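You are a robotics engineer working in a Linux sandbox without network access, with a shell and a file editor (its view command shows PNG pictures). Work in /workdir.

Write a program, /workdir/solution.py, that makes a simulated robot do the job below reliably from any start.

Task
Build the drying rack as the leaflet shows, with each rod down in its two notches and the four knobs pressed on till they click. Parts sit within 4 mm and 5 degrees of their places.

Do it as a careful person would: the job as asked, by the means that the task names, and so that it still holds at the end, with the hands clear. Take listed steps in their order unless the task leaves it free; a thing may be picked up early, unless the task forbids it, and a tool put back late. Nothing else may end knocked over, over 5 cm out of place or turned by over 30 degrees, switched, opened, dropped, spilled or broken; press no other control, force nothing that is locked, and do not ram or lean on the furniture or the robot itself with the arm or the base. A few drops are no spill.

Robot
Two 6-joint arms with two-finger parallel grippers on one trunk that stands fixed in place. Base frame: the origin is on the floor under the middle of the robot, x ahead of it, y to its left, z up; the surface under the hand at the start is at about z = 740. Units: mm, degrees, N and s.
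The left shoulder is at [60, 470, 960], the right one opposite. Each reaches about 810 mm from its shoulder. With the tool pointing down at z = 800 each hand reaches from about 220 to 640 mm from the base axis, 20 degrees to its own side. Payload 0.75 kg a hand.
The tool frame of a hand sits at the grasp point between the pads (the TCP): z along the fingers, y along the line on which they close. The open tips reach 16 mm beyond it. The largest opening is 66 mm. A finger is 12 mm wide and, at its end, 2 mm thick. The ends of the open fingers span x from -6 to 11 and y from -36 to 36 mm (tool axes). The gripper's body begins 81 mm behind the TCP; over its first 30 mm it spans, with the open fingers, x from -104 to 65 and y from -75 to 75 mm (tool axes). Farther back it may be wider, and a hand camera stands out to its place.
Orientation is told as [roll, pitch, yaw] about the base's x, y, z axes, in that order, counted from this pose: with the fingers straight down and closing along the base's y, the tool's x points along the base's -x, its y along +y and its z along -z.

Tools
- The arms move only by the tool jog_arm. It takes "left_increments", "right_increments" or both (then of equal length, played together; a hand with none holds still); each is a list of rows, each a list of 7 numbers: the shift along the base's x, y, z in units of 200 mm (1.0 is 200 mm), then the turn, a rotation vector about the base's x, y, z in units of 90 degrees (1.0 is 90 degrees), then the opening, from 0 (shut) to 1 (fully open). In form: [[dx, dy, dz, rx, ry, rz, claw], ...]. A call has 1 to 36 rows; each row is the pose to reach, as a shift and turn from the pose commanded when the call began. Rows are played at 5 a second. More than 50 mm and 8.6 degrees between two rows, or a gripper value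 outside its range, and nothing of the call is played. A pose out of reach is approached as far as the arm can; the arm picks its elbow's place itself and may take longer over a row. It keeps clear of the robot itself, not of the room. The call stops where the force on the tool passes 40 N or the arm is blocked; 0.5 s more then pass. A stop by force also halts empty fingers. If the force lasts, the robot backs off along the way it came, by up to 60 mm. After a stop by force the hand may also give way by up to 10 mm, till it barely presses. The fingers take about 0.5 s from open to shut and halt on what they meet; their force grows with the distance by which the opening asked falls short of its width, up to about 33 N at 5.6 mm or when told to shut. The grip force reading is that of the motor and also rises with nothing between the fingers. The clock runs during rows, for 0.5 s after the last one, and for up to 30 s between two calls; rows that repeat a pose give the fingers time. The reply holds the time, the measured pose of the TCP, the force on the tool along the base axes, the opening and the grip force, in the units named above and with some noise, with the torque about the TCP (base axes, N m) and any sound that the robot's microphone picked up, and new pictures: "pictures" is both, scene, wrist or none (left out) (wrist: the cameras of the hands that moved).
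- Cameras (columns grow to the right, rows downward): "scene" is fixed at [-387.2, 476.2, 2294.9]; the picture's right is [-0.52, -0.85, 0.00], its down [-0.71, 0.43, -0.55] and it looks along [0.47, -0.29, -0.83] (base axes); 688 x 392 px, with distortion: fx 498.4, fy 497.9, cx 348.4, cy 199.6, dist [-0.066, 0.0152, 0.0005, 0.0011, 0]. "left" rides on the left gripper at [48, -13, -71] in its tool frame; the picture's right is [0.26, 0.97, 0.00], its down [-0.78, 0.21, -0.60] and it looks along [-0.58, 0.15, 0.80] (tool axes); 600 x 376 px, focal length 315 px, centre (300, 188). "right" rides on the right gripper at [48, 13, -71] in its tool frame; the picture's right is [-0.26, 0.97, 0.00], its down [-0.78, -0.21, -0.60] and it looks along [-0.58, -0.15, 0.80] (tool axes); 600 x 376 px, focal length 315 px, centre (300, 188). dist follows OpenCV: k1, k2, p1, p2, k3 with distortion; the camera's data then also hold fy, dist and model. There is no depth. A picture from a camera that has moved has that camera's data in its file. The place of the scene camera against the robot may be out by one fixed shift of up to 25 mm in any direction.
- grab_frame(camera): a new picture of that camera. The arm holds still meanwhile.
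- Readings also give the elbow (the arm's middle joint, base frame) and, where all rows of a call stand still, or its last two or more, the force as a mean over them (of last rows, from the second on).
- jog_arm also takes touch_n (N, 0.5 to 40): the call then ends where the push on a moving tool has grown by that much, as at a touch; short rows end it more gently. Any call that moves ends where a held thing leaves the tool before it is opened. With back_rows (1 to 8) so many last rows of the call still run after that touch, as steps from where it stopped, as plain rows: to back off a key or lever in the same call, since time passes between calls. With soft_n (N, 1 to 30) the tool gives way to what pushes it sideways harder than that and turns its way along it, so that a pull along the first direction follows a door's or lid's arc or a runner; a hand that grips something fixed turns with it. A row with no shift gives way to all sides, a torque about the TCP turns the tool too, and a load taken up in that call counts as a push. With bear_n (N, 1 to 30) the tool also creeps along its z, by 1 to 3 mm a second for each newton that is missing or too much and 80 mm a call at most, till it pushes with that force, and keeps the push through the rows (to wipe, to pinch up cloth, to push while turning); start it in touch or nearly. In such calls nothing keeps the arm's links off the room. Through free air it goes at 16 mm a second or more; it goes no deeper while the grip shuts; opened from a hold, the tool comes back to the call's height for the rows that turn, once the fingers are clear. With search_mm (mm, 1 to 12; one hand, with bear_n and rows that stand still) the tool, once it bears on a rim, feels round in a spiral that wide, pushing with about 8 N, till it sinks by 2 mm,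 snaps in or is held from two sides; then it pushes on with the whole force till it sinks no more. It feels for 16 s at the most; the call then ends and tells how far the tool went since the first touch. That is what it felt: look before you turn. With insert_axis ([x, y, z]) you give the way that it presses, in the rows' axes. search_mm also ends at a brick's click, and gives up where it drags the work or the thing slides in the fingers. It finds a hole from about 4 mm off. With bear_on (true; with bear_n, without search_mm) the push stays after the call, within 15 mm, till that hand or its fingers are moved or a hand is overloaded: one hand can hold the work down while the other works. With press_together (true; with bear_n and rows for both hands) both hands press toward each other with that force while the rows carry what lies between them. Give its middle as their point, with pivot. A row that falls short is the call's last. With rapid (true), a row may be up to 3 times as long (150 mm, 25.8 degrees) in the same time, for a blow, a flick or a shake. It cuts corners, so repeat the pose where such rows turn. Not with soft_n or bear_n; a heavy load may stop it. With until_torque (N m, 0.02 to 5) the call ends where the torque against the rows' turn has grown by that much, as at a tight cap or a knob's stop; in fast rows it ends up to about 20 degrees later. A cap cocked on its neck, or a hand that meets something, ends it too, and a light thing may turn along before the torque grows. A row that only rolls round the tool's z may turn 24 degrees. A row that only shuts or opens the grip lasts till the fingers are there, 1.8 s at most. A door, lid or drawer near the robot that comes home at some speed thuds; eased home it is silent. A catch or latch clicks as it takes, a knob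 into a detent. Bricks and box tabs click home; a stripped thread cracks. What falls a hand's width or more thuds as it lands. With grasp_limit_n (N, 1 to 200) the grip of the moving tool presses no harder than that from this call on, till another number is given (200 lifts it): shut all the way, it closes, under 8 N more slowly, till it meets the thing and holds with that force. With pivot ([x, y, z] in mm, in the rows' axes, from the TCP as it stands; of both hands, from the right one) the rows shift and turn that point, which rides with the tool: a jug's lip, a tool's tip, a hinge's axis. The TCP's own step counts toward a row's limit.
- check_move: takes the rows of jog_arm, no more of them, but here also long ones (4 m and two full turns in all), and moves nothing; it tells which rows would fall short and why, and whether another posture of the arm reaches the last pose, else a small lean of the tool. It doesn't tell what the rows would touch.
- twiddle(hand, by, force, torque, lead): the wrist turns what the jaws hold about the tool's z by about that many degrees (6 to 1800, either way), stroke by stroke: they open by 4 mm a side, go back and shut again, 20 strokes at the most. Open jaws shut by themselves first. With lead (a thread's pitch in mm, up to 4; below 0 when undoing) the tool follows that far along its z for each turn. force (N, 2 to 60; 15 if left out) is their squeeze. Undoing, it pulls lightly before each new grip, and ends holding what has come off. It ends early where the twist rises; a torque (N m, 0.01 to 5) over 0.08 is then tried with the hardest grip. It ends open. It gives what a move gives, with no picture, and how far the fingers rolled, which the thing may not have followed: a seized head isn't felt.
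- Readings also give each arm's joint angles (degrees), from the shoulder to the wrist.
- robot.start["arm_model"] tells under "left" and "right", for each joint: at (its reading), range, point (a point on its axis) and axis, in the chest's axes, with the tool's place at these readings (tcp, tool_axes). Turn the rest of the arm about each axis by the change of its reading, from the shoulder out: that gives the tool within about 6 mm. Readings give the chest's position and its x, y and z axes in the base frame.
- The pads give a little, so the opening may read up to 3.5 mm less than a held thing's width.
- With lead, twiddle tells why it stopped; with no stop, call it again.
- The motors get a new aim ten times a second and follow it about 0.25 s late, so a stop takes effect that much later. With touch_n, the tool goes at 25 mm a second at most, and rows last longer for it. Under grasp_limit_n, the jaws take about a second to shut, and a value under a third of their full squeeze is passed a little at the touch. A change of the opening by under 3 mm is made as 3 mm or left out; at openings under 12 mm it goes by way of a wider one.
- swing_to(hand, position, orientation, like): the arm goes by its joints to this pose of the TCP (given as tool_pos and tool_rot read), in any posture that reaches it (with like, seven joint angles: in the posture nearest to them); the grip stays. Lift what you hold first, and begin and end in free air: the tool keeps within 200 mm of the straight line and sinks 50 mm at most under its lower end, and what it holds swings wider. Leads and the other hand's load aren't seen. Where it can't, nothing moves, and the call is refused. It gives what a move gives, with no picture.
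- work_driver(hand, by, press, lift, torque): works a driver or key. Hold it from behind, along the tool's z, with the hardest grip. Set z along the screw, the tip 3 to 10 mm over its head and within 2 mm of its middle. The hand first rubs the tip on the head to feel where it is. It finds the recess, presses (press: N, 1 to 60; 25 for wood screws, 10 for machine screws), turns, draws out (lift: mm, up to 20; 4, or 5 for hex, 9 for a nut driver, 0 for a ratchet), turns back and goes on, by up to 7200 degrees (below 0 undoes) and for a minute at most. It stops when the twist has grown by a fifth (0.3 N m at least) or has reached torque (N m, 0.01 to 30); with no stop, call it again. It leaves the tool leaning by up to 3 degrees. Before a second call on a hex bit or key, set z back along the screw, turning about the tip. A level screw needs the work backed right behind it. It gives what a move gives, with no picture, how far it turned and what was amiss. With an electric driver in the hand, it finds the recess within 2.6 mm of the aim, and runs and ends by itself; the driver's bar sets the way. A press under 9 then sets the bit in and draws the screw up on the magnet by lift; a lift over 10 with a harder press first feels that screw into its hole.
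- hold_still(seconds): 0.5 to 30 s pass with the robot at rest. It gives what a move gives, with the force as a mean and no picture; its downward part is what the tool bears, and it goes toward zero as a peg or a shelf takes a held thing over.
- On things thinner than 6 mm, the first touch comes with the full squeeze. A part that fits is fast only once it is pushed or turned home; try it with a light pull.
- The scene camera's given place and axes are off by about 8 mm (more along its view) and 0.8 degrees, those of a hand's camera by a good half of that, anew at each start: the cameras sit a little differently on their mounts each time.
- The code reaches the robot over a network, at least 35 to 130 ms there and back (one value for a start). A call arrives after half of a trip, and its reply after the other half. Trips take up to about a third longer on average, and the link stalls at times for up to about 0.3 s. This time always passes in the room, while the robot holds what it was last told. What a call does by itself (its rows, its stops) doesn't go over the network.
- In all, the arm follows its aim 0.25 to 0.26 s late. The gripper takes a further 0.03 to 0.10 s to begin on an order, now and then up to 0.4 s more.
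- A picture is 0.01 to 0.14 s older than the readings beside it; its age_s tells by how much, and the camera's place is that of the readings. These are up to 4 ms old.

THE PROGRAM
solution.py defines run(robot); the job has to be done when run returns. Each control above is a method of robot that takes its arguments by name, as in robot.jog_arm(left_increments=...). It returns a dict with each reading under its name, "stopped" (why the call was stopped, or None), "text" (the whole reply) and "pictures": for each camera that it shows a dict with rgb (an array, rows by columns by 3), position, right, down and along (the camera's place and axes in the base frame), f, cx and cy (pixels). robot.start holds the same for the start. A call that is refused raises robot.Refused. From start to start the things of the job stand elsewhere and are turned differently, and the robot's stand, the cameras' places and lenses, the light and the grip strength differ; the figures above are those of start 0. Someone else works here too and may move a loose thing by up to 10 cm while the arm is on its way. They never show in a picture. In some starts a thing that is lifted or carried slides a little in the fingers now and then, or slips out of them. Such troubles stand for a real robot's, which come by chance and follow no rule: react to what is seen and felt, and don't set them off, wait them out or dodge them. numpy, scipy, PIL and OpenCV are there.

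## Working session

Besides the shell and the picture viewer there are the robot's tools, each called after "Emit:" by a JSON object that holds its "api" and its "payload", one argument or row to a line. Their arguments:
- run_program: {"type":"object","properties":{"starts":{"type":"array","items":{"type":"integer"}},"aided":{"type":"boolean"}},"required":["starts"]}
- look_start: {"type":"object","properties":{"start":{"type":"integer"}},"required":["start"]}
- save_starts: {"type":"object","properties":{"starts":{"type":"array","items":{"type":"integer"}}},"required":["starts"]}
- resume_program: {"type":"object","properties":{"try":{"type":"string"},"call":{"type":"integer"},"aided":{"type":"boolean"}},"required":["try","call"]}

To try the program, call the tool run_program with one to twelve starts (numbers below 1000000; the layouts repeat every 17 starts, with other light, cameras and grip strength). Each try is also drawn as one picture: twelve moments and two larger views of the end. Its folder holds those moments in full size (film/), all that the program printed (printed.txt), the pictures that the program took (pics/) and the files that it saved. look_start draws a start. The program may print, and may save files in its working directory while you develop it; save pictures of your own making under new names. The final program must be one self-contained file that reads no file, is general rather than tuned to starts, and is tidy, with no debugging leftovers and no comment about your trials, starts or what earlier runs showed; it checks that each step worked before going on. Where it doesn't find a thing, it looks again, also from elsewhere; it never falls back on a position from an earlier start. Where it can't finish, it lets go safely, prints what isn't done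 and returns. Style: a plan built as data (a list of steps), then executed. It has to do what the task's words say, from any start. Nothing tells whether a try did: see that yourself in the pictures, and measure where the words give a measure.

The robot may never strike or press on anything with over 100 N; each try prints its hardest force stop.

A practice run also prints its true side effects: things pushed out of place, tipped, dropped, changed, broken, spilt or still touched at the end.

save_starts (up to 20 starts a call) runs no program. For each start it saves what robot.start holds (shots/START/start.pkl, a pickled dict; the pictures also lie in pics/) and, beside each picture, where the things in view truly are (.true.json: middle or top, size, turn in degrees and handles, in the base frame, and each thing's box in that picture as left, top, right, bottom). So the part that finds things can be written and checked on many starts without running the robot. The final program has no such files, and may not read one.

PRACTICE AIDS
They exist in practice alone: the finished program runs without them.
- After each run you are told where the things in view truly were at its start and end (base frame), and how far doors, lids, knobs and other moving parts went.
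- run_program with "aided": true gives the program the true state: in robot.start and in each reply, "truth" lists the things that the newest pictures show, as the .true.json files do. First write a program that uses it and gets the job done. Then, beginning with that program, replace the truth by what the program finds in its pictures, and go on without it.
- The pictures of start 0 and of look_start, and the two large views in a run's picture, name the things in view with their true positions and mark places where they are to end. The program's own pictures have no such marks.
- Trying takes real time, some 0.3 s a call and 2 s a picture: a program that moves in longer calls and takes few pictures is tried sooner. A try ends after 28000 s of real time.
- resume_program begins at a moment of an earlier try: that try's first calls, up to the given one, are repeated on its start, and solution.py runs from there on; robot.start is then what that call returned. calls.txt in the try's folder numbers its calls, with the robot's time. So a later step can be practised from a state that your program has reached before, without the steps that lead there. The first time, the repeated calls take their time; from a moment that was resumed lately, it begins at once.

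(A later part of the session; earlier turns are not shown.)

```bash
cd /workdir; wc -l src/*.py dev/hooks.py; cat src/s1.py
```

```text
   411 src/s1.py
   239 src/s2.py
   117 src/s3.py
   322 src/s4.py
   241 src/s5.py
   169 src/s6.py
   133 src/s7.py
   246 src/s8.py
   115 src/s9.py
    86 dev/hooks.py
  2079 total
"""Builds the drying rack: posts, rails, knobs and rods, in the leaflet's order.

The joints' readings are some degrees off, so one filter estimates both arms' errors and
the poses of all parts from their outlines in the cameras. One hand fits a part while the
other watches it from the side. Lengths are in mm, angles in degrees, forces in N.
"""
import itertools
from collections import namedtuple

import cv2
import numpy as np
from scipy.sparse.csgraph import dijkstra
from scipy.spatial.transform import Rotation

HANDS = ("left", "right")
OTHER = {"left": "right", "right": "left"}
SIDE = {"left": 1, "right": -1}
X, Y, Z = np.eye(3)
TABLE = 740.0
BOARD = 8.0
WORK_AREA = np.array([[190.0, -610.0], [850.0, 610.0]])


class Mishap(Exception):
    """Something did not go as planned; the step is looked at afresh."""


# ---------------------------------------------------------------- geometry

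def unit(v):
    v = np.asarray(v, float)
    return v / (np.linalg.norm(v, axis=-1, keepdims=True) + 1e-12)


def norm(v):
    return float(np.linalg.norm(v))


def turn(vector):
    """The rotation matrix of a rotation vector."""
    return cv2.Rodrigues(np.radians(np.asarray(vector, float)))[0]


def turns(vectors):
    return Rotation.from_rotvec(np.radians(vectors)).as_matrix()


def turn_of(rotation):
    return np.degrees(Rotation.from_matrix(rotation).as_rotvec())


def angle(a, b):
    return float(np.degrees(np.arctan2(norm(np.cross(a, b)), np.dot(a, b))))


def turn_between(a, b):
    return unit(np.cross(a, b)) * angle(a, b)


def heading(degrees):
    return np.array([np.cos(np.radians(degrees)), np.sin(np.radians(degrees)), 0.0])


def bearing(v):
    return float(np.degrees(np.arctan2(v[1], v[0])))


def pose(position=(0, 0, 0), rotation=np.eye(3)):
    """A 4 x 4 frame, or a stack of them."""
    position = np.asarray(position, float)
    out = np.zeros(np.broadcast_shapes(position.shape[:-1], rotation.shape[:-2]) + (4, 4))
    out[..., :3, :3], out[..., :3, 3], out[..., 3, 3] = rotation, position, 1
    return out


def turned(vector):
    return pose(rotation=turn(vector))


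def origin(frame):
    return frame[..., :3, 3]


def along(axis, position):
    """A frame whose z is this axis and whose y is level."""
    z = unit(axis)
    y = unit(np.cross(z, Z if abs(z[2]) < 0.97 else X))
    return pose(position, np.column_stack([np.cross(y, z), y, z]))


def inverse(frame):
    return pose(-frame[:3, :3].T @ frame[:3, 3], frame[:3, :3].T)


def place(frame, points):
    return np.asarray(points, float) @ frame[:3, :3].T + frame[:3, 3]


def nudge(frame, step):
    """The frame shifted by step[:3] and turned about its own origin by step[3:]."""
    return pose(frame[:3, 3] + step[:3], turn(step[3:6]) @ frame[:3, :3])


def shifted(frame, shift):
    return pose(origin(frame) + shift, frame[..., :3, :3])


def swung(frame, vector, centre):
    rotation = turn(vector)
    return pose(centre + rotation @ (frame[:3, 3] - centre), rotation @ frame[:3, :3])


def step_to(start, end):
    return np.r_[end[:3, 3] - start[:3, 3], turn_of(end[:3, :3] @ start[:3, :3].T)]


def lever(arm):
    """Carries a small step of a frame over to a point that lies this far from it."""
    out = np.eye(6)
    out[:3, 3:] = np.radians([[0, arm[2], -arm[1]], [-arm[2], 0, arm[0]], [arm[1], -arm[0], 0]])
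    return out


def in_axes(frame):
    """Carries a small step from a frame's axes over to those of its parent."""
    out = np.zeros((6, 6))
    out[:3, :3] = out[3:, 3:] = frame[:3, :3]
    return out


def spread(shift, twist):
    """A covariance of steps from standard deviations, one or three of each kind."""
    return np.diag(np.r_[np.broadcast_to(shift, 3), np.broadcast_to(twist, 3)] ** 2.0)


def orthonormal(rotation):
    u, _, v = np.linalg.svd(rotation)
    return u @ v


# ---------------------------------------------------------------- solids

WOOD, TEAL, WHITE, LIGHT, DARK, GREY = range(6)
Solids = namedtuple("Solids", "centre half round tone")


def joined(pieces):
    return type(pieces[0])(*map(np.concatenate, zip(*pieces)))


def box(low, high, tone, rounded=(0, 0, 0)):
    low, high = np.array([low], float), np.array([high], float)
    return Solids((low + high) / 2, (high - low) / 2, np.array([rounded], bool), np.array([tone]))


def cylinder(radius, z0, z1, tone, x=0.0, y=0.0):
    return box((x - radius, y - radius, z0), (x + radius, y + radius, z1), tone, (1, 1, 0))


def balls(centres, radii):
    return Solids(centres, np.outer(radii, [1, 1, 1]), np.ones((len(radii), 3), bool),
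                  np.full(len(radii), DARK))


class Scene:
    """Solids in the base frame, from a list of (owner, solids, frame)."""

    def __init__(self, things):
        self.owners = [owner for owner, _, _ in things]
        counts = [len(solids.tone) for _, solids, _ in things]
        self.owner = np.repeat(np.arange(len(things)), counts)
        self.axes = np.repeat([frame[:3, :3] for _, _, frame in things], counts, axis=0)
        self.centre, self.half, self.round, self.tone = joined(
            [solids._replace(centre=place(frame, solids.centre)) for _, solids, frame in things])
        self.radius = self.half[:, 0] * self.round[:, 0]
        self.bound = np.hypot(self.radius, np.linalg.norm(self.half * ~self.round, axis=1))

    def hit(self, eye, rays, without=None):
        """The length of each unit ray up to the first solid, and that solid's tone."""
        offset = self.centre - eye
        near = (offset ** 2).sum(1)[:, None] - (offset @ rays.T) ** 2 < self.bound[:, None] ** 2
        near &= np.array([owner is not without for owner in self.owners])[self.owner, None]
        solid, ray = np.nonzero(near)
        start = -np.einsum("mi,mij->mj", offset, self.axes)[solid]
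        way = np.einsum("pi,pij->pj", rays[ray], self.axes[solid])
        way[np.abs(way) < 1e-9] = 1e-9
        a, b = (-self.half[solid] - start) / way, (self.half[solid] - start) / way
        enter, leave = np.minimum(a, b).max(1), np.maximum(a, b).min(1)
        start, way = start * self.round[solid], way * self.round[solid]
        square = (way ** 2).sum(1) + 1e-18
        middle = -(start * way).sum(1) / square
        chord = middle ** 2 - ((start ** 2).sum(1) - self.radius[solid] ** 2) / square
        chord = np.where(self.round[solid, 0], np.sqrt(np.maximum(chord, 0)), np.inf)
        enter, leave = np.maximum(enter, middle - chord), np.minimum(leave, middle + chord)
        depth = np.full(near.shape, np.inf)
        depth[solid, ray] = np.where((enter < leave) & (leave > 0), enter, np.inf)
        length = depth.min(0)
        return length, np.where(np.isfinite(length), self.tone[depth.argmin(0)], -1)

    def distance(self, points, limit):
        """How far each point is from the nearest solid, up to its limit."""
        out = np.array(np.broadcast_to(limit, points.shape[:-1]), float).ravel()
        flat = points.reshape(-1, 3)
        for m in range(len(self.tone)):
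            extent = np.abs(self.axes[m]) @ self.half[m]
            near = np.flatnonzero(np.abs(flat[:, 2] - self.centre[m, 2]) < extent[2] + out)
            for k in (1, 0):
                near = near[np.abs(flat[near, k] - self.centre[m, k]) < extent[k] + out[near]]
            if len(near):
                local = np.abs((flat[near] - self.centre[m]) @ self.axes[m])
                off = local - self.half[m]
                if self.round[m, 0]:
                    radial = np.linalg.norm(local[:, self.round[m]], axis=1) - self.radius[m]
                    off = np.column_stack([radial, off[:, ~self.round[m]]])
                gap = np.linalg.norm(np.maximum(off, 0), axis=1) + np.minimum(off.max(1), 0)
                out[near] = np.minimum(out[near], gap)
        return out.reshape(points.shape[:-1])


# ---------------------------------------------------------------- the parts' shapes

Edges = namedtuple("Edges", "point along outward tone")


def line(a, b, outward, tone, spacing):
    a, b = np.asarray(a, float), np.asarray(b, float)
    n = max(1, int(round(norm(b - a) / spacing)))
    points = a + np.outer((np.arange(n) + 0.5) / n, b - a)
    return Edges(points, np.tile(b - a, (n, 1)), np.tile(outward, (n, 1)), np.full(n, tone))


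def ring(radius, spacing):
    n = max(16, int(2 * np.pi * radius / spacing))
    at = np.arange(n) * 2 * np.pi / n
    cos, sin, zero = np.cos(at), np.sin(at), np.zeros(n)
    return np.column_stack([cos, sin, zero]), np.column_stack([-sin, cos, zero])


def hole(centre, radius, spacing):
    """The rim of a hole, which is darker than the face round it."""
    radial, tangent = ring(radius, spacing)
    return Edges(centre + radius * radial, tangent, -radial, np.full(len(radial), LIGHT))


def lathe_outline(profile, tone, centre, eye, spacing):
    """The outline, seen from eye, of a profile of (radius, height) spun about z."""
    seen_from = eye - centre
    off_axis = max(norm(seen_from[:2]), 1e-6)
    normals = unit(np.diff(profile, axis=0)[:, ::-1] * [1, -1])
    pieces = []
    for (r0, z0), (r1, z1) in zip(profile, profile[1:]):
        if z1 - z0 > 1.5:
            cosine = (r0 + (r1 - r0) / (z1 - z0) * (seen_from[2] - z0)) / off_axis
            for side in (-1, 1) if abs(cosine) < 1 else ():
                out = heading(bearing(seen_from) + side * np.degrees(np.arccos(cosine)))
                pieces.append(line(centre + out * r0 + Z * z0, centre + out * r1 + Z * z1,
                                   out, tone, spacing if z1 - z0 > 25 else spacing / 2))
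    for (r, z), below, above in zip(profile[1:], normals, normals[1:]):
        if below[0] * above[1] - below[1] * above[0] > 0:
            radial, tangent = ring(r, spacing / 2.5)
            sight = np.column_stack([radial @ seen_from - r, np.full(len(radial), seen_from[2] - z)])
            rim = (sight @ below > 0) != (sight @ above > 0)
            mean = below + above
            pieces.append(Edges((centre + radial * r + Z * z)[rim], tangent[rim],
                                (radial * mean[0] + Z * mean[1])[rim], np.full(rim.sum(), tone)))
    return pieces


def prism_outline(profile, half_width, tone, eye, spacing):
    """The outline of an anticlockwise profile of (x, z) drawn out along y."""
    corners = np.insert(np.array(profile, float), 1, 0, axis=1)
    following = np.roll(corners, -1, axis=0)
    normals = unit(np.cross(Y, following - corners))
    facing = (normals * (eye - corners)).sum(1) > 0
    convex = np.cross(normals, np.roll(normals, 1, axis=0))[:, 1] > 0
    pieces = []
    for i, (a, b) in enumerate(zip(corners, following)):
        for side in (-1, 1):
            shift = side * half_width * Y
            if facing[i] != (side * eye[1] > half_width):
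                pieces.append(line(a + shift, b + shift, normals[i] + side * Y, tone, spacing))
            elif facing[i] and normals[i, 2] > 0.99 and norm(b - a) > 10:
                pieces.append(line(a + shift, b + shift, side * Y, LIGHT, spacing))
        if convex[i] and facing[i] != facing[i - 1]:
            pieces.append(line(a - half_width * Y, a + half_width * Y,
                               normals[i] + normals[i - 1], tone, spacing / 2))
    return pieces


class Turned:
    """A round part; its z is its axis and its origin its middle."""
    round, axis = True, Z

    def __init__(self, name, tone, profile, solids, rests, bore=None):
        self.name, self.tone, self.profile, self.bore = name, tone, profile, bore
        self.solids = joined([cylinder(*sizes, tone) for sizes in solids])
        self.radius = max(r for r, _ in profile)
        self.length = profile[-1][1] - profile[0][1]
        self.rests = [turn(Y * tilt) for tilt in rests]

    def outline(self, eye, spacing):
        pieces = lathe_outline(self.profile, self.tone, np.zeros(3), eye, spacing)
        if self.bore and -eye[2] > self.length / 2 + 0.3 * norm(eye):
            pieces.append(hole(-Z * self.length / 2, self.bore, spacing / 2))
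        return joined(pieces)


class Rail:
    """Its x runs along it, its z points out of the notches, its origin is its middle."""
    name, tone, round, radius, length, axis = "rail", WOOD, False, 10.0, 208.0, X
    NOTCHES = (-64.0, -32.0, 0.0, 32.0, 64.0)
    HOLES = (-90.0, 90.0)
    NOTCH = ((6.4, 10), (4.4, 8), (4.4, 4), (2.2, 1.1), (-2.2, 1.1), (-4.4, 4), (-4.4, 8), (-6.4, 10))

    def __init__(self):
        notches = [(at + x, z) for at in self.NOTCHES[::-1] for x, z in self.NOTCH]
        self.profile = [(-104, -10), (104, -10), (104, 10)] + notches + [(-104, 10)]
        walls = [-104] + [at + x for at in self.NOTCHES for x in (-4.8, 4.8)] + [104]
        lands = [box((a, -10, 1), (b, 10, 10), WOOD) for a, b in zip(walls[::2], walls[1::2])]
        self.solids = joined([box((-104, -10, -10), (104, 10, 1), WOOD)] + lands)
        self.rests = [turn(X * roll) for roll in (0, 90, 180, 270)]

    def outline(self, eye, spacing):
        pieces = prism_outline(self.profile, 10.0, WOOD, eye, spacing)
        if abs(eye[2]) > 10 + 0.25 * norm(eye):
            pieces += [hole(X * at + Z * 10 * np.sign(eye[2]), 4.9, spacing / 2) for at in self.HOLES]
        return joined(pieces)


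class Base:
    """Its origin lies on the table under its middle, its y runs along its long side."""
    name, tone, round, radius, length, axis = "base", WOOD, False, 108.0, 300.0, None
    TOP, RIM, TRAY = 18.1, 40.0, (85.3, 105.3)
    SOCKETS = {(x, y): np.array([90.0 * x, 130.0 * y, 0.0]) for x in (-1, 1) for y in (-1, 1)}
    SOCKET = [(0, 17.5), (13, 17.5), (13, 39), (12, 40), (0, 40)]

    def __init__(self):
        self.solids = joined([box((-107.5, -149.5, 0), (107.5, 149.5, 17), WOOD),
                              box((-85, -105, 16), (85, 105, 17.8), WHITE)]
                             + [cylinder(13, 18, 39.5, TEAL, *at[:2]) for at in self.SOCKETS.values()])

    def outline(self, eye, spacing):
        pieces = []
        for a, b, tray, board in ((X, Y, self.TRAY, (108, 150)), (Y, X, self.TRAY[::-1], (150, 108))):
            for side in (-1, 1):
                middle = side * a * tray[0] + Z * self.TOP
                pieces.append(line(middle - b * tray[1], middle + b * tray[1], side * a, WHITE, 2 * spacing))
                if side * eye @ a < board[0]:
                    middle = side * a * (board[0] - 0.3) + Z * (self.TOP - 1.4)
                    half = b * (board[1] - 5)
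                    pieces.append(line(middle - half, middle + half, side * a + Z, WOOD, 3 * spacing))
        for at in self.SOCKETS.values():
            pieces += lathe_outline(self.SOCKET, TEAL, at, eye, spacing)
        return joined(pieces)


class Leaflet:
    """Its origin is the middle of its lower edge, its z runs up it, its x out of its back."""
    name, tone, round, radius, length, axis = "leaflet", LIGHT, False, 150.0, 420.0, None
    HALF, HEIGHT, LEAN = 210.0, 297.0, 30.0
    solids = box((0.5, -HALF, 0), (6, HALF, HEIGHT), LIGHT)

    def outline(self, eye, spacing):
        corners = [Y * y * self.HALF + Z * z * self.HEIGHT for y, z in ((-1, 0), (1, 0), (1, 1), (-1, 1))]
        return joined([line(corners[i - 1], corners[i], out, LIGHT, 3 * spacing)
                       for i, out in enumerate((-Y, -Z, Y, Z))])


class Fingers:
    """The two fingers at some opening, in the tool's frame."""
    name, tone, round, radius, length, axis = "fingers", DARK, False, 10.0, 60.0, None
    solids = box((0, 0, -200), (1, 1, -199), DARK)
    # Corners as (x, y beyond the pad, z).
    FRONT, OUTER, BACK = (8.4, 0, 15.8), (8.4, 2, 15.8), (-1.45, 0, 15.8)
    ROOT_BACK, ROOT_OUTER = (-17.75, 4.5, -30), (16.7, 19.8, -25)
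    HULLS = ([FRONT, OUTER, BACK, (20, 26, -39), (20, 5, -39), (-28, 7, -56), (-28, 34, -56)],
             [(20, 26, -39), (20, 5, -39), (25, 5, -44), (25, 28, -44), (22, 7, -58),
              (22, 36, -58), (-28, 7, -56), (-28, 34, -56)])

    def __init__(self, gap):
        self.gap = gap

    def at(self, corners, side):
        return (np.array(corners, float) + Y * self.gap / 2) * [1, side, 1]

    def hulls(self):
        return [self.at(hull, side) for hull in self.HULLS for side in (-1, 1)]

    def outline(self, eye, spacing):
        pieces = []
        for side in (-1, 1):
            front, outer, back, root, root_outer = self.at(
                [self.FRONT, self.OUTER, self.BACK, self.ROOT_BACK, self.ROOT_OUTER], side)
            pieces.append(line(outer, root_outer, np.array([0.3, side, 0.6]), DARK, spacing))
            if side * eye[1] < self.gap / 2 - 6:
                pieces.append(line(back, root, -side * Y, DARK, spacing))
                pieces.append(line(front - X, back + X, -side * Y, DARK, spacing / 2))
        return joined(pieces)


BASE, RAIL, LEAFLET = Base(), Rail(), Leaflet()
POST = Turned("post", WOOD,
              [(0, -95), (7, -95), (8, -94), (8, 65), (4.45, 65), (4.45, 92), (2.5, 95), (0, 95)],
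              [(8, -95, 65), (4.4, 65, 93.5)], rests=(90,))
ROD = Turned("rod", LIGHT,
             [(0, -142), (3.2, -142), (4, -141.2), (4, -119), (5, -119), (6, -118), (6, 118),
              (5, 119), (4, 119), (4, 141.2), (3.2, 142), (0, 142)],
             [(6, -118.5, 118.5), (4, -141.5, 141.5)], rests=(90,))
KNOB = Turned("knob", TEAL, [(0, -10.4), (10.9, -10.4), (10.9, 6.5), (8.5, 10.4), (0, 10.4)],
              [(10.9, -10.4, 6.5), (8.5, 6.5, 10.4)], rests=(0, 90, 135, 180), bore=4.5)
PLATFORM = box((-260, -620, 780), (175, 620, 835), DARK)
```

```bash
cd /workdir; cat src/s2.py src/s3.py
```

```text
from s1 import *


# ---------------------------------------------------------------- pictures

Sight = namedtuple("Sight", "point normal tone")
Fit = namedtuple("Fit", "frame information pull support count")


class Picture:
    """One picture with its camera's optics, split into the tones that outlines show in."""

    def __init__(self, shot):
        self.frame = pose(shot["position"], orthonormal(np.column_stack(
            [shot["right"], shot["down"], shot["along"]])))
        self.focal = np.array([shot["f"], shot.get("fy") or shot["f"]])
        self.centre = np.array([shot["cx"] - 0.5, shot["cy"] - 1.0])
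        self.rgb = np.asarray(shot["rgb"])
        if shot.get("dist") is not None:
            optics = np.eye(3)
            optics[0, 0], optics[1, 1], optics[:2, 2] = *self.focal, self.centre
            self.rgb = cv2.undistort(self.rgb, optics, np.asarray(shot["dist"], float))
        self.size = np.array(self.rgb.shape[1::-1])
        colour = self.rgb.astype(np.float32)
        sample = colour[::4, ::4].reshape(-1, 3)
        grey = sample[(np.ptp(sample, axis=1) < 0.22 * sample.max(1)) & (sample.max(1) > 60)]
        if len(grey) > 300:
            colour /= np.median(grey / grey.mean(1, keepdims=True), axis=0)
        red, green, blue = cv2.split(colour)
        light = (red + green + blue) / 3
        self.tones = [red - blue, green - red, blue - 0.5 * red, light, -light]
        red, green, blue = cv2.split(cv2.GaussianBlur(colour, (0, 0), 1.0))
        light = (red + green + blue) / 3 + 25
        wood = np.minimum((red - blue) / light - 0.2, 2 * (green / (red + 5) - 0.56))
        self.classes = {WOOD: np.clip(wood / 0.08, -1, 1),
                        TEAL: np.clip(((green - red) / light - 0.15) / 0.06, -1, 1),
                        LIGHT: 3 * np.log(light / 130) - np.clip(wood / 0.08, 0, 1),
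                        GREY: 1 - (np.abs(red - green) + np.abs(green - blue)) / light / 0.17}
        self.free = np.ones(self.rgb.shape[:2], np.uint8)
        self.scene = Scene([("platform", PLATFORM, pose())])

    def pixels(self, points):
        local = place(inverse(self.frame), points)
        depth = local[..., 2:]
        return np.where(depth > 1, local[..., :2] / np.maximum(depth, 1) * self.focal + self.centre, -1e3)

    def read(self, image, pixels):
        grid = pixels.astype(np.float32)
        return cv2.remap(image, grid[..., 0], grid[..., 1], cv2.INTER_LINEAR,
                         borderMode=cv2.BORDER_REPLICATE)

    def shows(self, pixels):
        at = np.clip(pixels, 0, self.size - 1).astype(int)
        inside = ((pixels > 4) & (pixels < self.size - 5)).all(-1)
        return inside & (self.free[at[..., 1], at[..., 0]] > 0)

    def cover(self, hulls, margin):
        """Marks what these convex things, which lie in front of the camera, hide."""
        for hull in hulls:
            local = place(inverse(self.frame), hull)
            local = local[local[:, 2] > 0.5]
            corners = np.clip(local[:, :2] / local[:, 2:] * self.focal + self.centre, -2e4, 2e4)
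            shape = cv2.convexHull(corners.astype(np.int32))
            cv2.fillConvexPoly(self.free, shape, 0)
            cv2.polylines(self.free, [shape], True, 0, int(2 * margin + 1))

    def sight(self, shape, frame, body=None, everywhere=False):
        """The points of a shape's outline that should show here, in the shape's own frame."""
        eye = origin(self.frame)
        local_eye = place(inverse(frame), eye)
        edges = shape.outline(local_eye, np.clip(norm(local_eye) / 60, 2, 8))
        normal = unit(np.cross(edges.point - local_eye, edges.along))
        normal *= np.sign((normal * edges.outward).sum(1))[:, None]
        keep = everywhere | self.shows(self.pixels(place(frame, edges.point)))
        point, normal, tone = edges.point[keep], normal[keep], edges.tone[keep]
        if not keep.any():
            return Sight(point, normal, tone)
        rays = place(frame, point + 0.9 * normal) - eye
        own, own_tone = Scene([(shape, shape.solids, frame)]).hit(eye, unit(rays))
        other, other_tone = self.scene.hit(eye, unit(rays), without=body)
        behind = np.where(own < other, own_tone, other_tone)
        keep = (np.minimum(own, other) > np.linalg.norm(rays, axis=1) - 3) & (behind != tone)
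        if shape is ROD:
            keep &= behind != WHITE
            tone = np.where(behind == WOOD, WHITE, tone)
        return Sight(point[keep], normal[keep], tone[keep])

    def gradients(self, sight, frame):
        """The outline's pixels, its normals there, and its pixels' shift per step of the frame."""
        point, normal = place(frame, sight.point), sight.normal @ frame[:3, :3].T
        depth = np.maximum((point - origin(self.frame)) @ self.frame[:3, 2], 10)
        flat = normal @ self.frame[:3, :2]
        scale = self.focal[0] / depth / np.maximum(np.linalg.norm(flat, axis=1), 0.2)
        rates = np.hstack([normal, np.radians(np.cross(point - origin(frame), normal))])
        return self.pixels(point), unit(flat), rates * scale[:, None], scale

    def contrast(self, sight, frames, width):
        """For each frame, how much the tones drop across the outline, this far to each side."""
        score = np.zeros(len(frames))
        rotations, shifts = frames[:, :3, :3].transpose(0, 2, 1), origin(frames)[:, None]
        for tone in np.unique(sight.tone):
            rows = np.flatnonzero(sight.tone == tone)
            rows = rows[::len(rows) // 120 + 1]
            inner, outer = (self.pixels((sight.point[rows] + side * sight.normal[rows]) @ rotations + shifts)
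                            for side in (-width, width))
            image = cv2.blur(self.tones[tone], (3, 3))
            drop = np.tanh((self.read(image, inner) - self.read(image, outer)) / 25)
            score += np.where(self.shows(inner) & self.shows(outer), drop, 0.3).sum(1)
        return score

    def find_edges(self, pixels, normals, tones, reach):
        """For each pixel, how far along its normal its tone drops off, and by how much."""
        steps = np.arange(-np.ceil(reach.max()) - 2, np.ceil(reach.max()) + 2.1, 0.5)
        across = normals[:, ::-1] * [-1, 1]
        profile = np.zeros((len(pixels), len(steps)))
        for tone in np.unique(tones):
            rows = tones == tone
            grid = pixels[rows, None] + steps[:, None] * normals[rows, None]
            profile[rows] = sum(self.read(self.tones[tone], grid + k * across[rows, None])
                                for k in (-1, 0, 1)) / 3
        drop = (profile[:, :-4] + profile[:, 1:-3] - profile[:, 3:-1] - profile[:, 4:]) / 2
        steps = steps[3:-3]
        before, here, after = drop[:, :-2], drop[:, 1:-1], drop[:, 2:]
        peaks = (here >= before) & (here > after) & (np.abs(steps) <= reach[:, None])
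        merit = peaks * np.sqrt(np.maximum(here, 0)) * np.exp(-0.5 * (steps / reach[:, None]) ** 2)
        best = np.arange(len(pixels)), merit.argmax(1)
        a, b, c = before[best], here[best], after[best]
        found = merit[best] > 0
        return steps[best[1]] + found * 0.25 * (a - c) / np.minimum(a - 2 * b + c, -1e-6), b * found


def grope(shape, frame, doubt, pictures, body=None, samples=400):
    """Moves a roughly known frame to where the shape's outline shows most contrast."""
    random = np.random.RandomState(0)
    certainty = np.linalg.inv(doubt)
    mean, scatter = np.zeros(6), doubt
    width = min(0.7 * shape.radius, np.sqrt(doubt[:3, :3].trace()) / 2 + 3, 18)
    for width in np.geomspace(width, max(1.5, width / 4), 6):
        steps = mean + random.randn(samples, 6) @ np.linalg.cholesky(scatter).T
        frames = pose(origin(frame) + steps[:, :3], turns(steps[:, 3:]) @ frame[:3, :3])
        score = -0.5 * ((steps @ certainty) * steps).sum(1)
        for picture in pictures:
            sight = picture.sight(shape, nudge(frame, mean), body, everywhere=True)
            score += picture.contrast(sight, frames, width)
        best = steps[np.argsort(-score)[:samples // 16]]
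        mean, scatter = best.mean(0), 1.5 * np.cov(best.T) + 0.01 * scatter
    return nudge(frame, mean)


def fit_outline(shape, frame, doubt, pictures, body=None, start=None):
    """Fits a shape's outline to the pictures' edges; the result is a step from frame."""
    certainty = np.diag(np.r_[np.zeros(6), np.full(5, 0.8)])
    certainty[:6, :6] = np.linalg.inv(doubt)
    state = np.r_[np.zeros(6) if start is None else step_to(frame, start), np.zeros(5)]
    sighted = None
    for narrowing in (1, 0.6, 0.3, 0.12, 0):
        current = nudge(frame, state)
        if sighted is None or norm(state[:6] - sighted) > 2:
            sighted = state[:6].copy()
            sights = [(picture, picture.sight(shape, current, body)) for picture in pictures]
            sights = [(picture, sight) for picture, sight in sights if len(sight.tone)]
            count = sum(len(sight.tone) for _, sight in sights)
            if count < 12:
                return Fit(current, None, None, 0.0, count)
        rows = []
        for picture, sight in sights:
            pixels, normals, rates, scale = picture.gradients(sight, current)
            reach = np.minimum(3 * np.sqrt(((rates @ doubt) * rates).sum(1)), 4 + 6 * scale)
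            noise = np.hypot(0.3, 0.15 * scale)
            reach = np.maximum(narrowing * reach, 1 + 3 * noise)
            found, strength = picture.find_edges(pixels, normals, sight.tone, reach)
            biases = np.eye(5)[sight.tone] * noise[:, None]
            rows.append((np.hstack([rates, biases]), found, strength > 6, reach, noise))
        rates, found, clear, reach, noise = map(np.concatenate, zip(*rows))
        found = found + rates[:, :6] @ state[:6]
        for _ in range(3):
            miss = found - rates @ state
            weights = clear / (1 + (miss / (0.4 * reach)) ** 2) ** 2 / noise ** 2 / 3
            information, pull = rates.T @ (rates * weights[:, None]), rates.T @ (weights * found)
            state = np.linalg.solve(information + certainty, pull)
    matched = clear & (np.abs(found - rates @ state) < 2.7 * noise)
    support = matched.mean()
    if shape.axis is not None and shape.length > 50:
        ends = np.abs(unit(rates[:, :3]) @ current[:3, :3] @ shape.axis) > 0.4
        support = min(support, (matched[ends].sum() + 3) / (ends.sum() + 3) + 0.15)
    biases = information[:6, 6:] @ np.linalg.inv(information[6:, 6:] + certainty[6:, 6:])
    return Fit(nudge(frame, state), information[:6, :6] - biases @ information[6:, :6],
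               pull[:6] - biases @ pull[6:], float(support), count)


def plan_view(pictures, tone, height, low, high, cell, without=()):
    """What the pictures show of a tone's class on a level plane, and where they show it."""
    grid = np.stack(np.meshgrid(np.arange(low[0], high[0], cell), np.arange(low[1], high[1], cell),
                                [height], indexing="ij"), -1)[:, :, 0]
    total, weight = np.zeros((2,) + grid.shape[:2], np.float32)
    for picture in pictures:
        pixels = picture.pixels(grid)
        shown = picture.shows(pixels)
        rays = grid[shown] - origin(picture.frame)
        lengths = np.linalg.norm(rays, axis=1)
        hiding = Scene([("platform", PLATFORM, pose()), *picture.hiding, *without])
        depth, behind = hiding.hit(origin(picture.frame), unit(rays))
        share = np.zeros(shown.shape, np.float32)
        share[shown] = (depth > lengths - 3) * (behind != tone) * (300 / lengths) ** 2
        total += share * picture.read(picture.classes[tone], pixels)
        weight += share
    return total / (weight + 1e-6), (weight > 0).astype(np.float32)


def footprint(shape, rotation, cell):
    """Masks, seen from above, of a shape's own tone and of the other tones in and round it."""
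    band = max(7.0, 2 * cell)
    at = np.arange(-1 - (shape.length + shape.radius) // (2 * cell) - band // cell, 1) * cell
    at = np.r_[at, -at[-2::-1]]
    grid = np.stack(np.meshgrid(at, at, [0.0], indexing="ij"), -1).reshape(-1, 3)
    tones = Scene([(shape, shape.solids, pose(rotation=rotation))]).hit(Z * 1e4, unit(grid - Z * 1e4))[1]
    own = (tones == shape.tone).reshape(len(at), -1).astype(np.float32)
    size = int(2 * round(band / cell) + 1)
    whole = cv2.dilate((tones >= 0).reshape(own.shape).astype(np.float32),
                       cv2.getStructuringElement(cv2.MORPH_ELLIPSE, (size, size)))
    return own, whole - own


def match_footprint(shape, rotation, yaws, view, shown, cell):
    """For each cell, how well the shape stands out there at its best yaw, and that yaw."""
    masks = footprint(shape, rotation, cell)
    middle = (len(masks[0]) - 1) / 2
    scores = []
    for yaw in yaws:
        spin = cv2.getRotationMatrix2D((middle, middle), float(yaw), 1.0)
        means, shares = [], []
        for mask in masks:
            mask = cv2.warpAffine(mask, spin, mask.shape)
            mask /= mask.sum()
            shares.append(cv2.filter2D(shown, -1, mask, borderType=cv2.BORDER_CONSTANT))
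            means.append(cv2.filter2D(view, -1, mask, borderType=cv2.BORDER_CONSTANT)
                         / np.maximum(shares[-1], 0.05))
        scores.append((means[0] - means[1]) / 2 * np.sqrt(np.maximum(np.minimum(*shares), 0)))
    return np.max(scores, axis=0), np.asarray(yaws)[np.argmax(scores, axis=0)]
from s2 import *


# ---------------------------------------------------------------- the arms' geometry

SHOULDER = {hand: np.array([60.0, 470.0 * SIDE[hand], 960.0]) for hand in HANDS}
UPPER_ARM, FOREARM, WRIST_TO_TOOL = np.array([59.55, 0.0, 300.0]), 300.0, 199.8
JOINT_AXES = (Z, Y, Y, Z, Y, Z)
JOINT_RANGE = np.array([[-168, -100, 6, -168, -98, -168], [168, 66, 172, 168, 112, 168]], float)
READ_JOINTS = [0, 1, 3, 4, 5, 6]
TOOL_DOWN = np.diag([-1.0, 1.0, -1.0])
FULL_GAP, TIP = 66.0, 16.0

# Balls (x, y, z, radius) that enclose a finger, beyond its pad, and the rest of the gripper.
FINGER_BALLS = np.array([
    (0, 1.3, 14.5, 1.5), (7, 1.3, 14.5, 1.5), (-1.5, 2.5, 10, 2.5), (7, 2.5, 10, 2.5),
    (-2, 4, 4, 4), (7, 4, 4, 4), (-3.5, 6.3, -4, 5.5), (7.5, 6.3, -4, 5.5),
    (-5.5, 9, -14, 7.5), (7.5, 9, -14, 7.5), (-9, 12.5, -27, 10), (9, 12.5, -27, 10),
    (-15, 16, -44, 15), (13, 16, -44, 15), (-12, 17, -62, 18), (10, 17, -62, 18)], float)
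GRIPPER_BALLS = np.array([
    (0, -60, -86, 25), (0, 60, -86, 25), (0, -32, -86, 26), (0, 32, -86, 26), (0, 0, -95, 37),
    (52, -10, -78, 19), (52, 10, -78, 19), (-7, 0, -125, 35), (-58, 0, -128, 30),
    (-86, 0, -124, 32), (0, 0, -165, 42), (0, 0, -200, 45)], float)


def links(hand, joints):
    """The frames of the six joints and of the tool, for one posture or a stack of them."""
    joints = np.asarray(joints, float)
    frame = pose(SHOULDER[hand])
    frames = []
    for k, offset in enumerate((0 * Z, 0 * Z, UPPER_ARM, 0 * Z, FOREARM * Z, 0 * Z)):
        rotation = turns(joints[..., k].reshape(-1, 1) * JOINT_AXES[k])
        frame = frame @ pose(offset, rotation.reshape(joints.shape[:-1] + (3, 3)))
        frames.append(frame)
    return frames + [frame @ pose(WRIST_TO_TOOL * Z)]


def tool_at(hand, joints):
    return links(hand, joints)[-1]


def jacobian(hand, joints):
    """The tool's step for a degree of each joint."""
    *frames, tool = links(hand, joints)
    axes = np.array([frame[:3, :3] @ axis for frame, axis in zip(frames, JOINT_AXES)])
    return np.vstack([np.radians(np.cross(axes, origin(tool) - origin(np.array(frames)))).T, axes.T])


def gravity(hand, joints):
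    """The torque of the arm's weight on each joint, in N m."""
    *frames, tool = links(hand, joints)
    at = origin(np.array(frames))
    axes = np.array([frame[:3, :3] @ axis for frame, axis in zip(frames, JOINT_AXES)])
    weights = ((2, (at[1] + at[2]) / 2, 7.85), (3, (at[2] + at[4]) / 2, 7.36),
               (6, place(tool, (-12, 0, -125)), 7.85))
    return sum((np.arange(6) < carried_by) * (axes * np.cross(centre - at, -Z)).sum(1) * weight / 1000
               for carried_by, centre, weight in weights)


def postures(hand, tools):
    """Both wrist postures for a stack of tool frames, as [2, n, 6]; NaN if out of reach."""
    wrist = origin(tools) - WRIST_TO_TOOL * tools[:, :3, 2] - SHOULDER[hand]
    reach, upper = np.linalg.norm(wrist, axis=1), norm(UPPER_ARM)
    reach = np.where((reach < upper + FOREARM - 0.5) & (reach > 50), reach, np.nan)
    crook = np.arctan2(UPPER_ARM[0], UPPER_ARM[2])
    waist = np.arctan2(wrist[:, 1], wrist[:, 0])
    shoulder = (np.arctan2(np.hypot(wrist[:, 0], wrist[:, 1]), wrist[:, 2]) - crook
                - np.arccos((upper ** 2 + reach ** 2 - FOREARM ** 2) / (2 * upper * reach)))
    elbow = np.arccos((reach ** 2 - upper ** 2 - FOREARM ** 2) / (2 * upper * FOREARM)) + crook
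    forearm = (turns(np.outer(np.degrees(waist), Z))
               @ turns(np.outer(np.degrees(np.nan_to_num(shoulder + elbow)), Y)))
    rest = forearm.transpose(0, 2, 1) @ tools[:, :3, :3]
    return np.degrees([np.column_stack([
        waist, shoulder, elbow, np.arctan2(sign * rest[:, 1, 2], sign * rest[:, 0, 2]),
        sign * np.arccos(np.clip(rest[:, 2, 2], -1, 1)),
        np.arctan2(sign * rest[:, 2, 1], -sign * rest[:, 2, 0])]) for sign in (1, -1)])


def nearest_posture(hand, tool, like):
    both = postures(hand, tool[None])[:, 0]
    if np.isnan(both).any():
        raise Mishap(f"a pose is out of the {hand} arm's reach")
    both += 360 * np.round((like - both) / 360)
    return both[np.abs(both - like).sum(1).argmin()]


def awkwardness(joints):
    """Grows toward a stretched arm, a straight wrist or a joint's end; infinite beyond."""
    room = np.minimum(joints - JOINT_RANGE[0], JOINT_RANGE[1] - joints).min(-1)
    elbow, wrist = joints[..., 2], np.abs(joints[..., 4])
    cost = ((np.maximum(62 - elbow, 0) / 16) ** 2 + (np.maximum(32 - wrist, 0) / 10) ** 2
            + (np.maximum(15 - room, 0) / 10) ** 2
            + (joints[..., 3] / 130) ** 2 + (joints[..., 5] / 200) ** 2)
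    return np.where((room > 0) & (elbow > 27) & (wrist > 9), cost, np.inf)


def gripper_balls(gap):
    finger = FINGER_BALLS + [0, gap / 2, 0, 0]
    return np.vstack([finger, finger * [1, -1, 1, 1], GRIPPER_BALLS])


def part_balls(shape, frame):
    """Balls that enclose a part at this frame."""
    radius = shape.radius * (1.1 if shape.round and shape is not KNOB else 1.4)
    half = max(shape.length / 2 - shape.radius, 0)
    centres = np.outer(np.linspace(-half, half, int(1.5 * half / radius) + 1), shape.axis)
    return np.column_stack([place(frame, centres), np.full(len(centres), radius)])


def arm_balls(hand, joints, carried):
    """Centres [n, k, 3] and radii of the carried balls, then the forearm's and upper arm's."""
    _, upper, elbow, _, _, _, tool = links(hand, np.atleast_2d(joints))
    groups = ((tool, carried[:, :3]), (elbow, np.outer(np.arange(0, 251, 50), Z)),
              (upper, np.outer(np.arange(60, 301, 60), Z)))
    centres = [points @ frame[:, :3, :3].transpose(0, 2, 1) + origin(frame)[:, None]
               for frame, points in groups]
    return np.concatenate(centres, axis=1), np.r_[carried[:, 3], 55, [48] * 5, [45] * 5]
```

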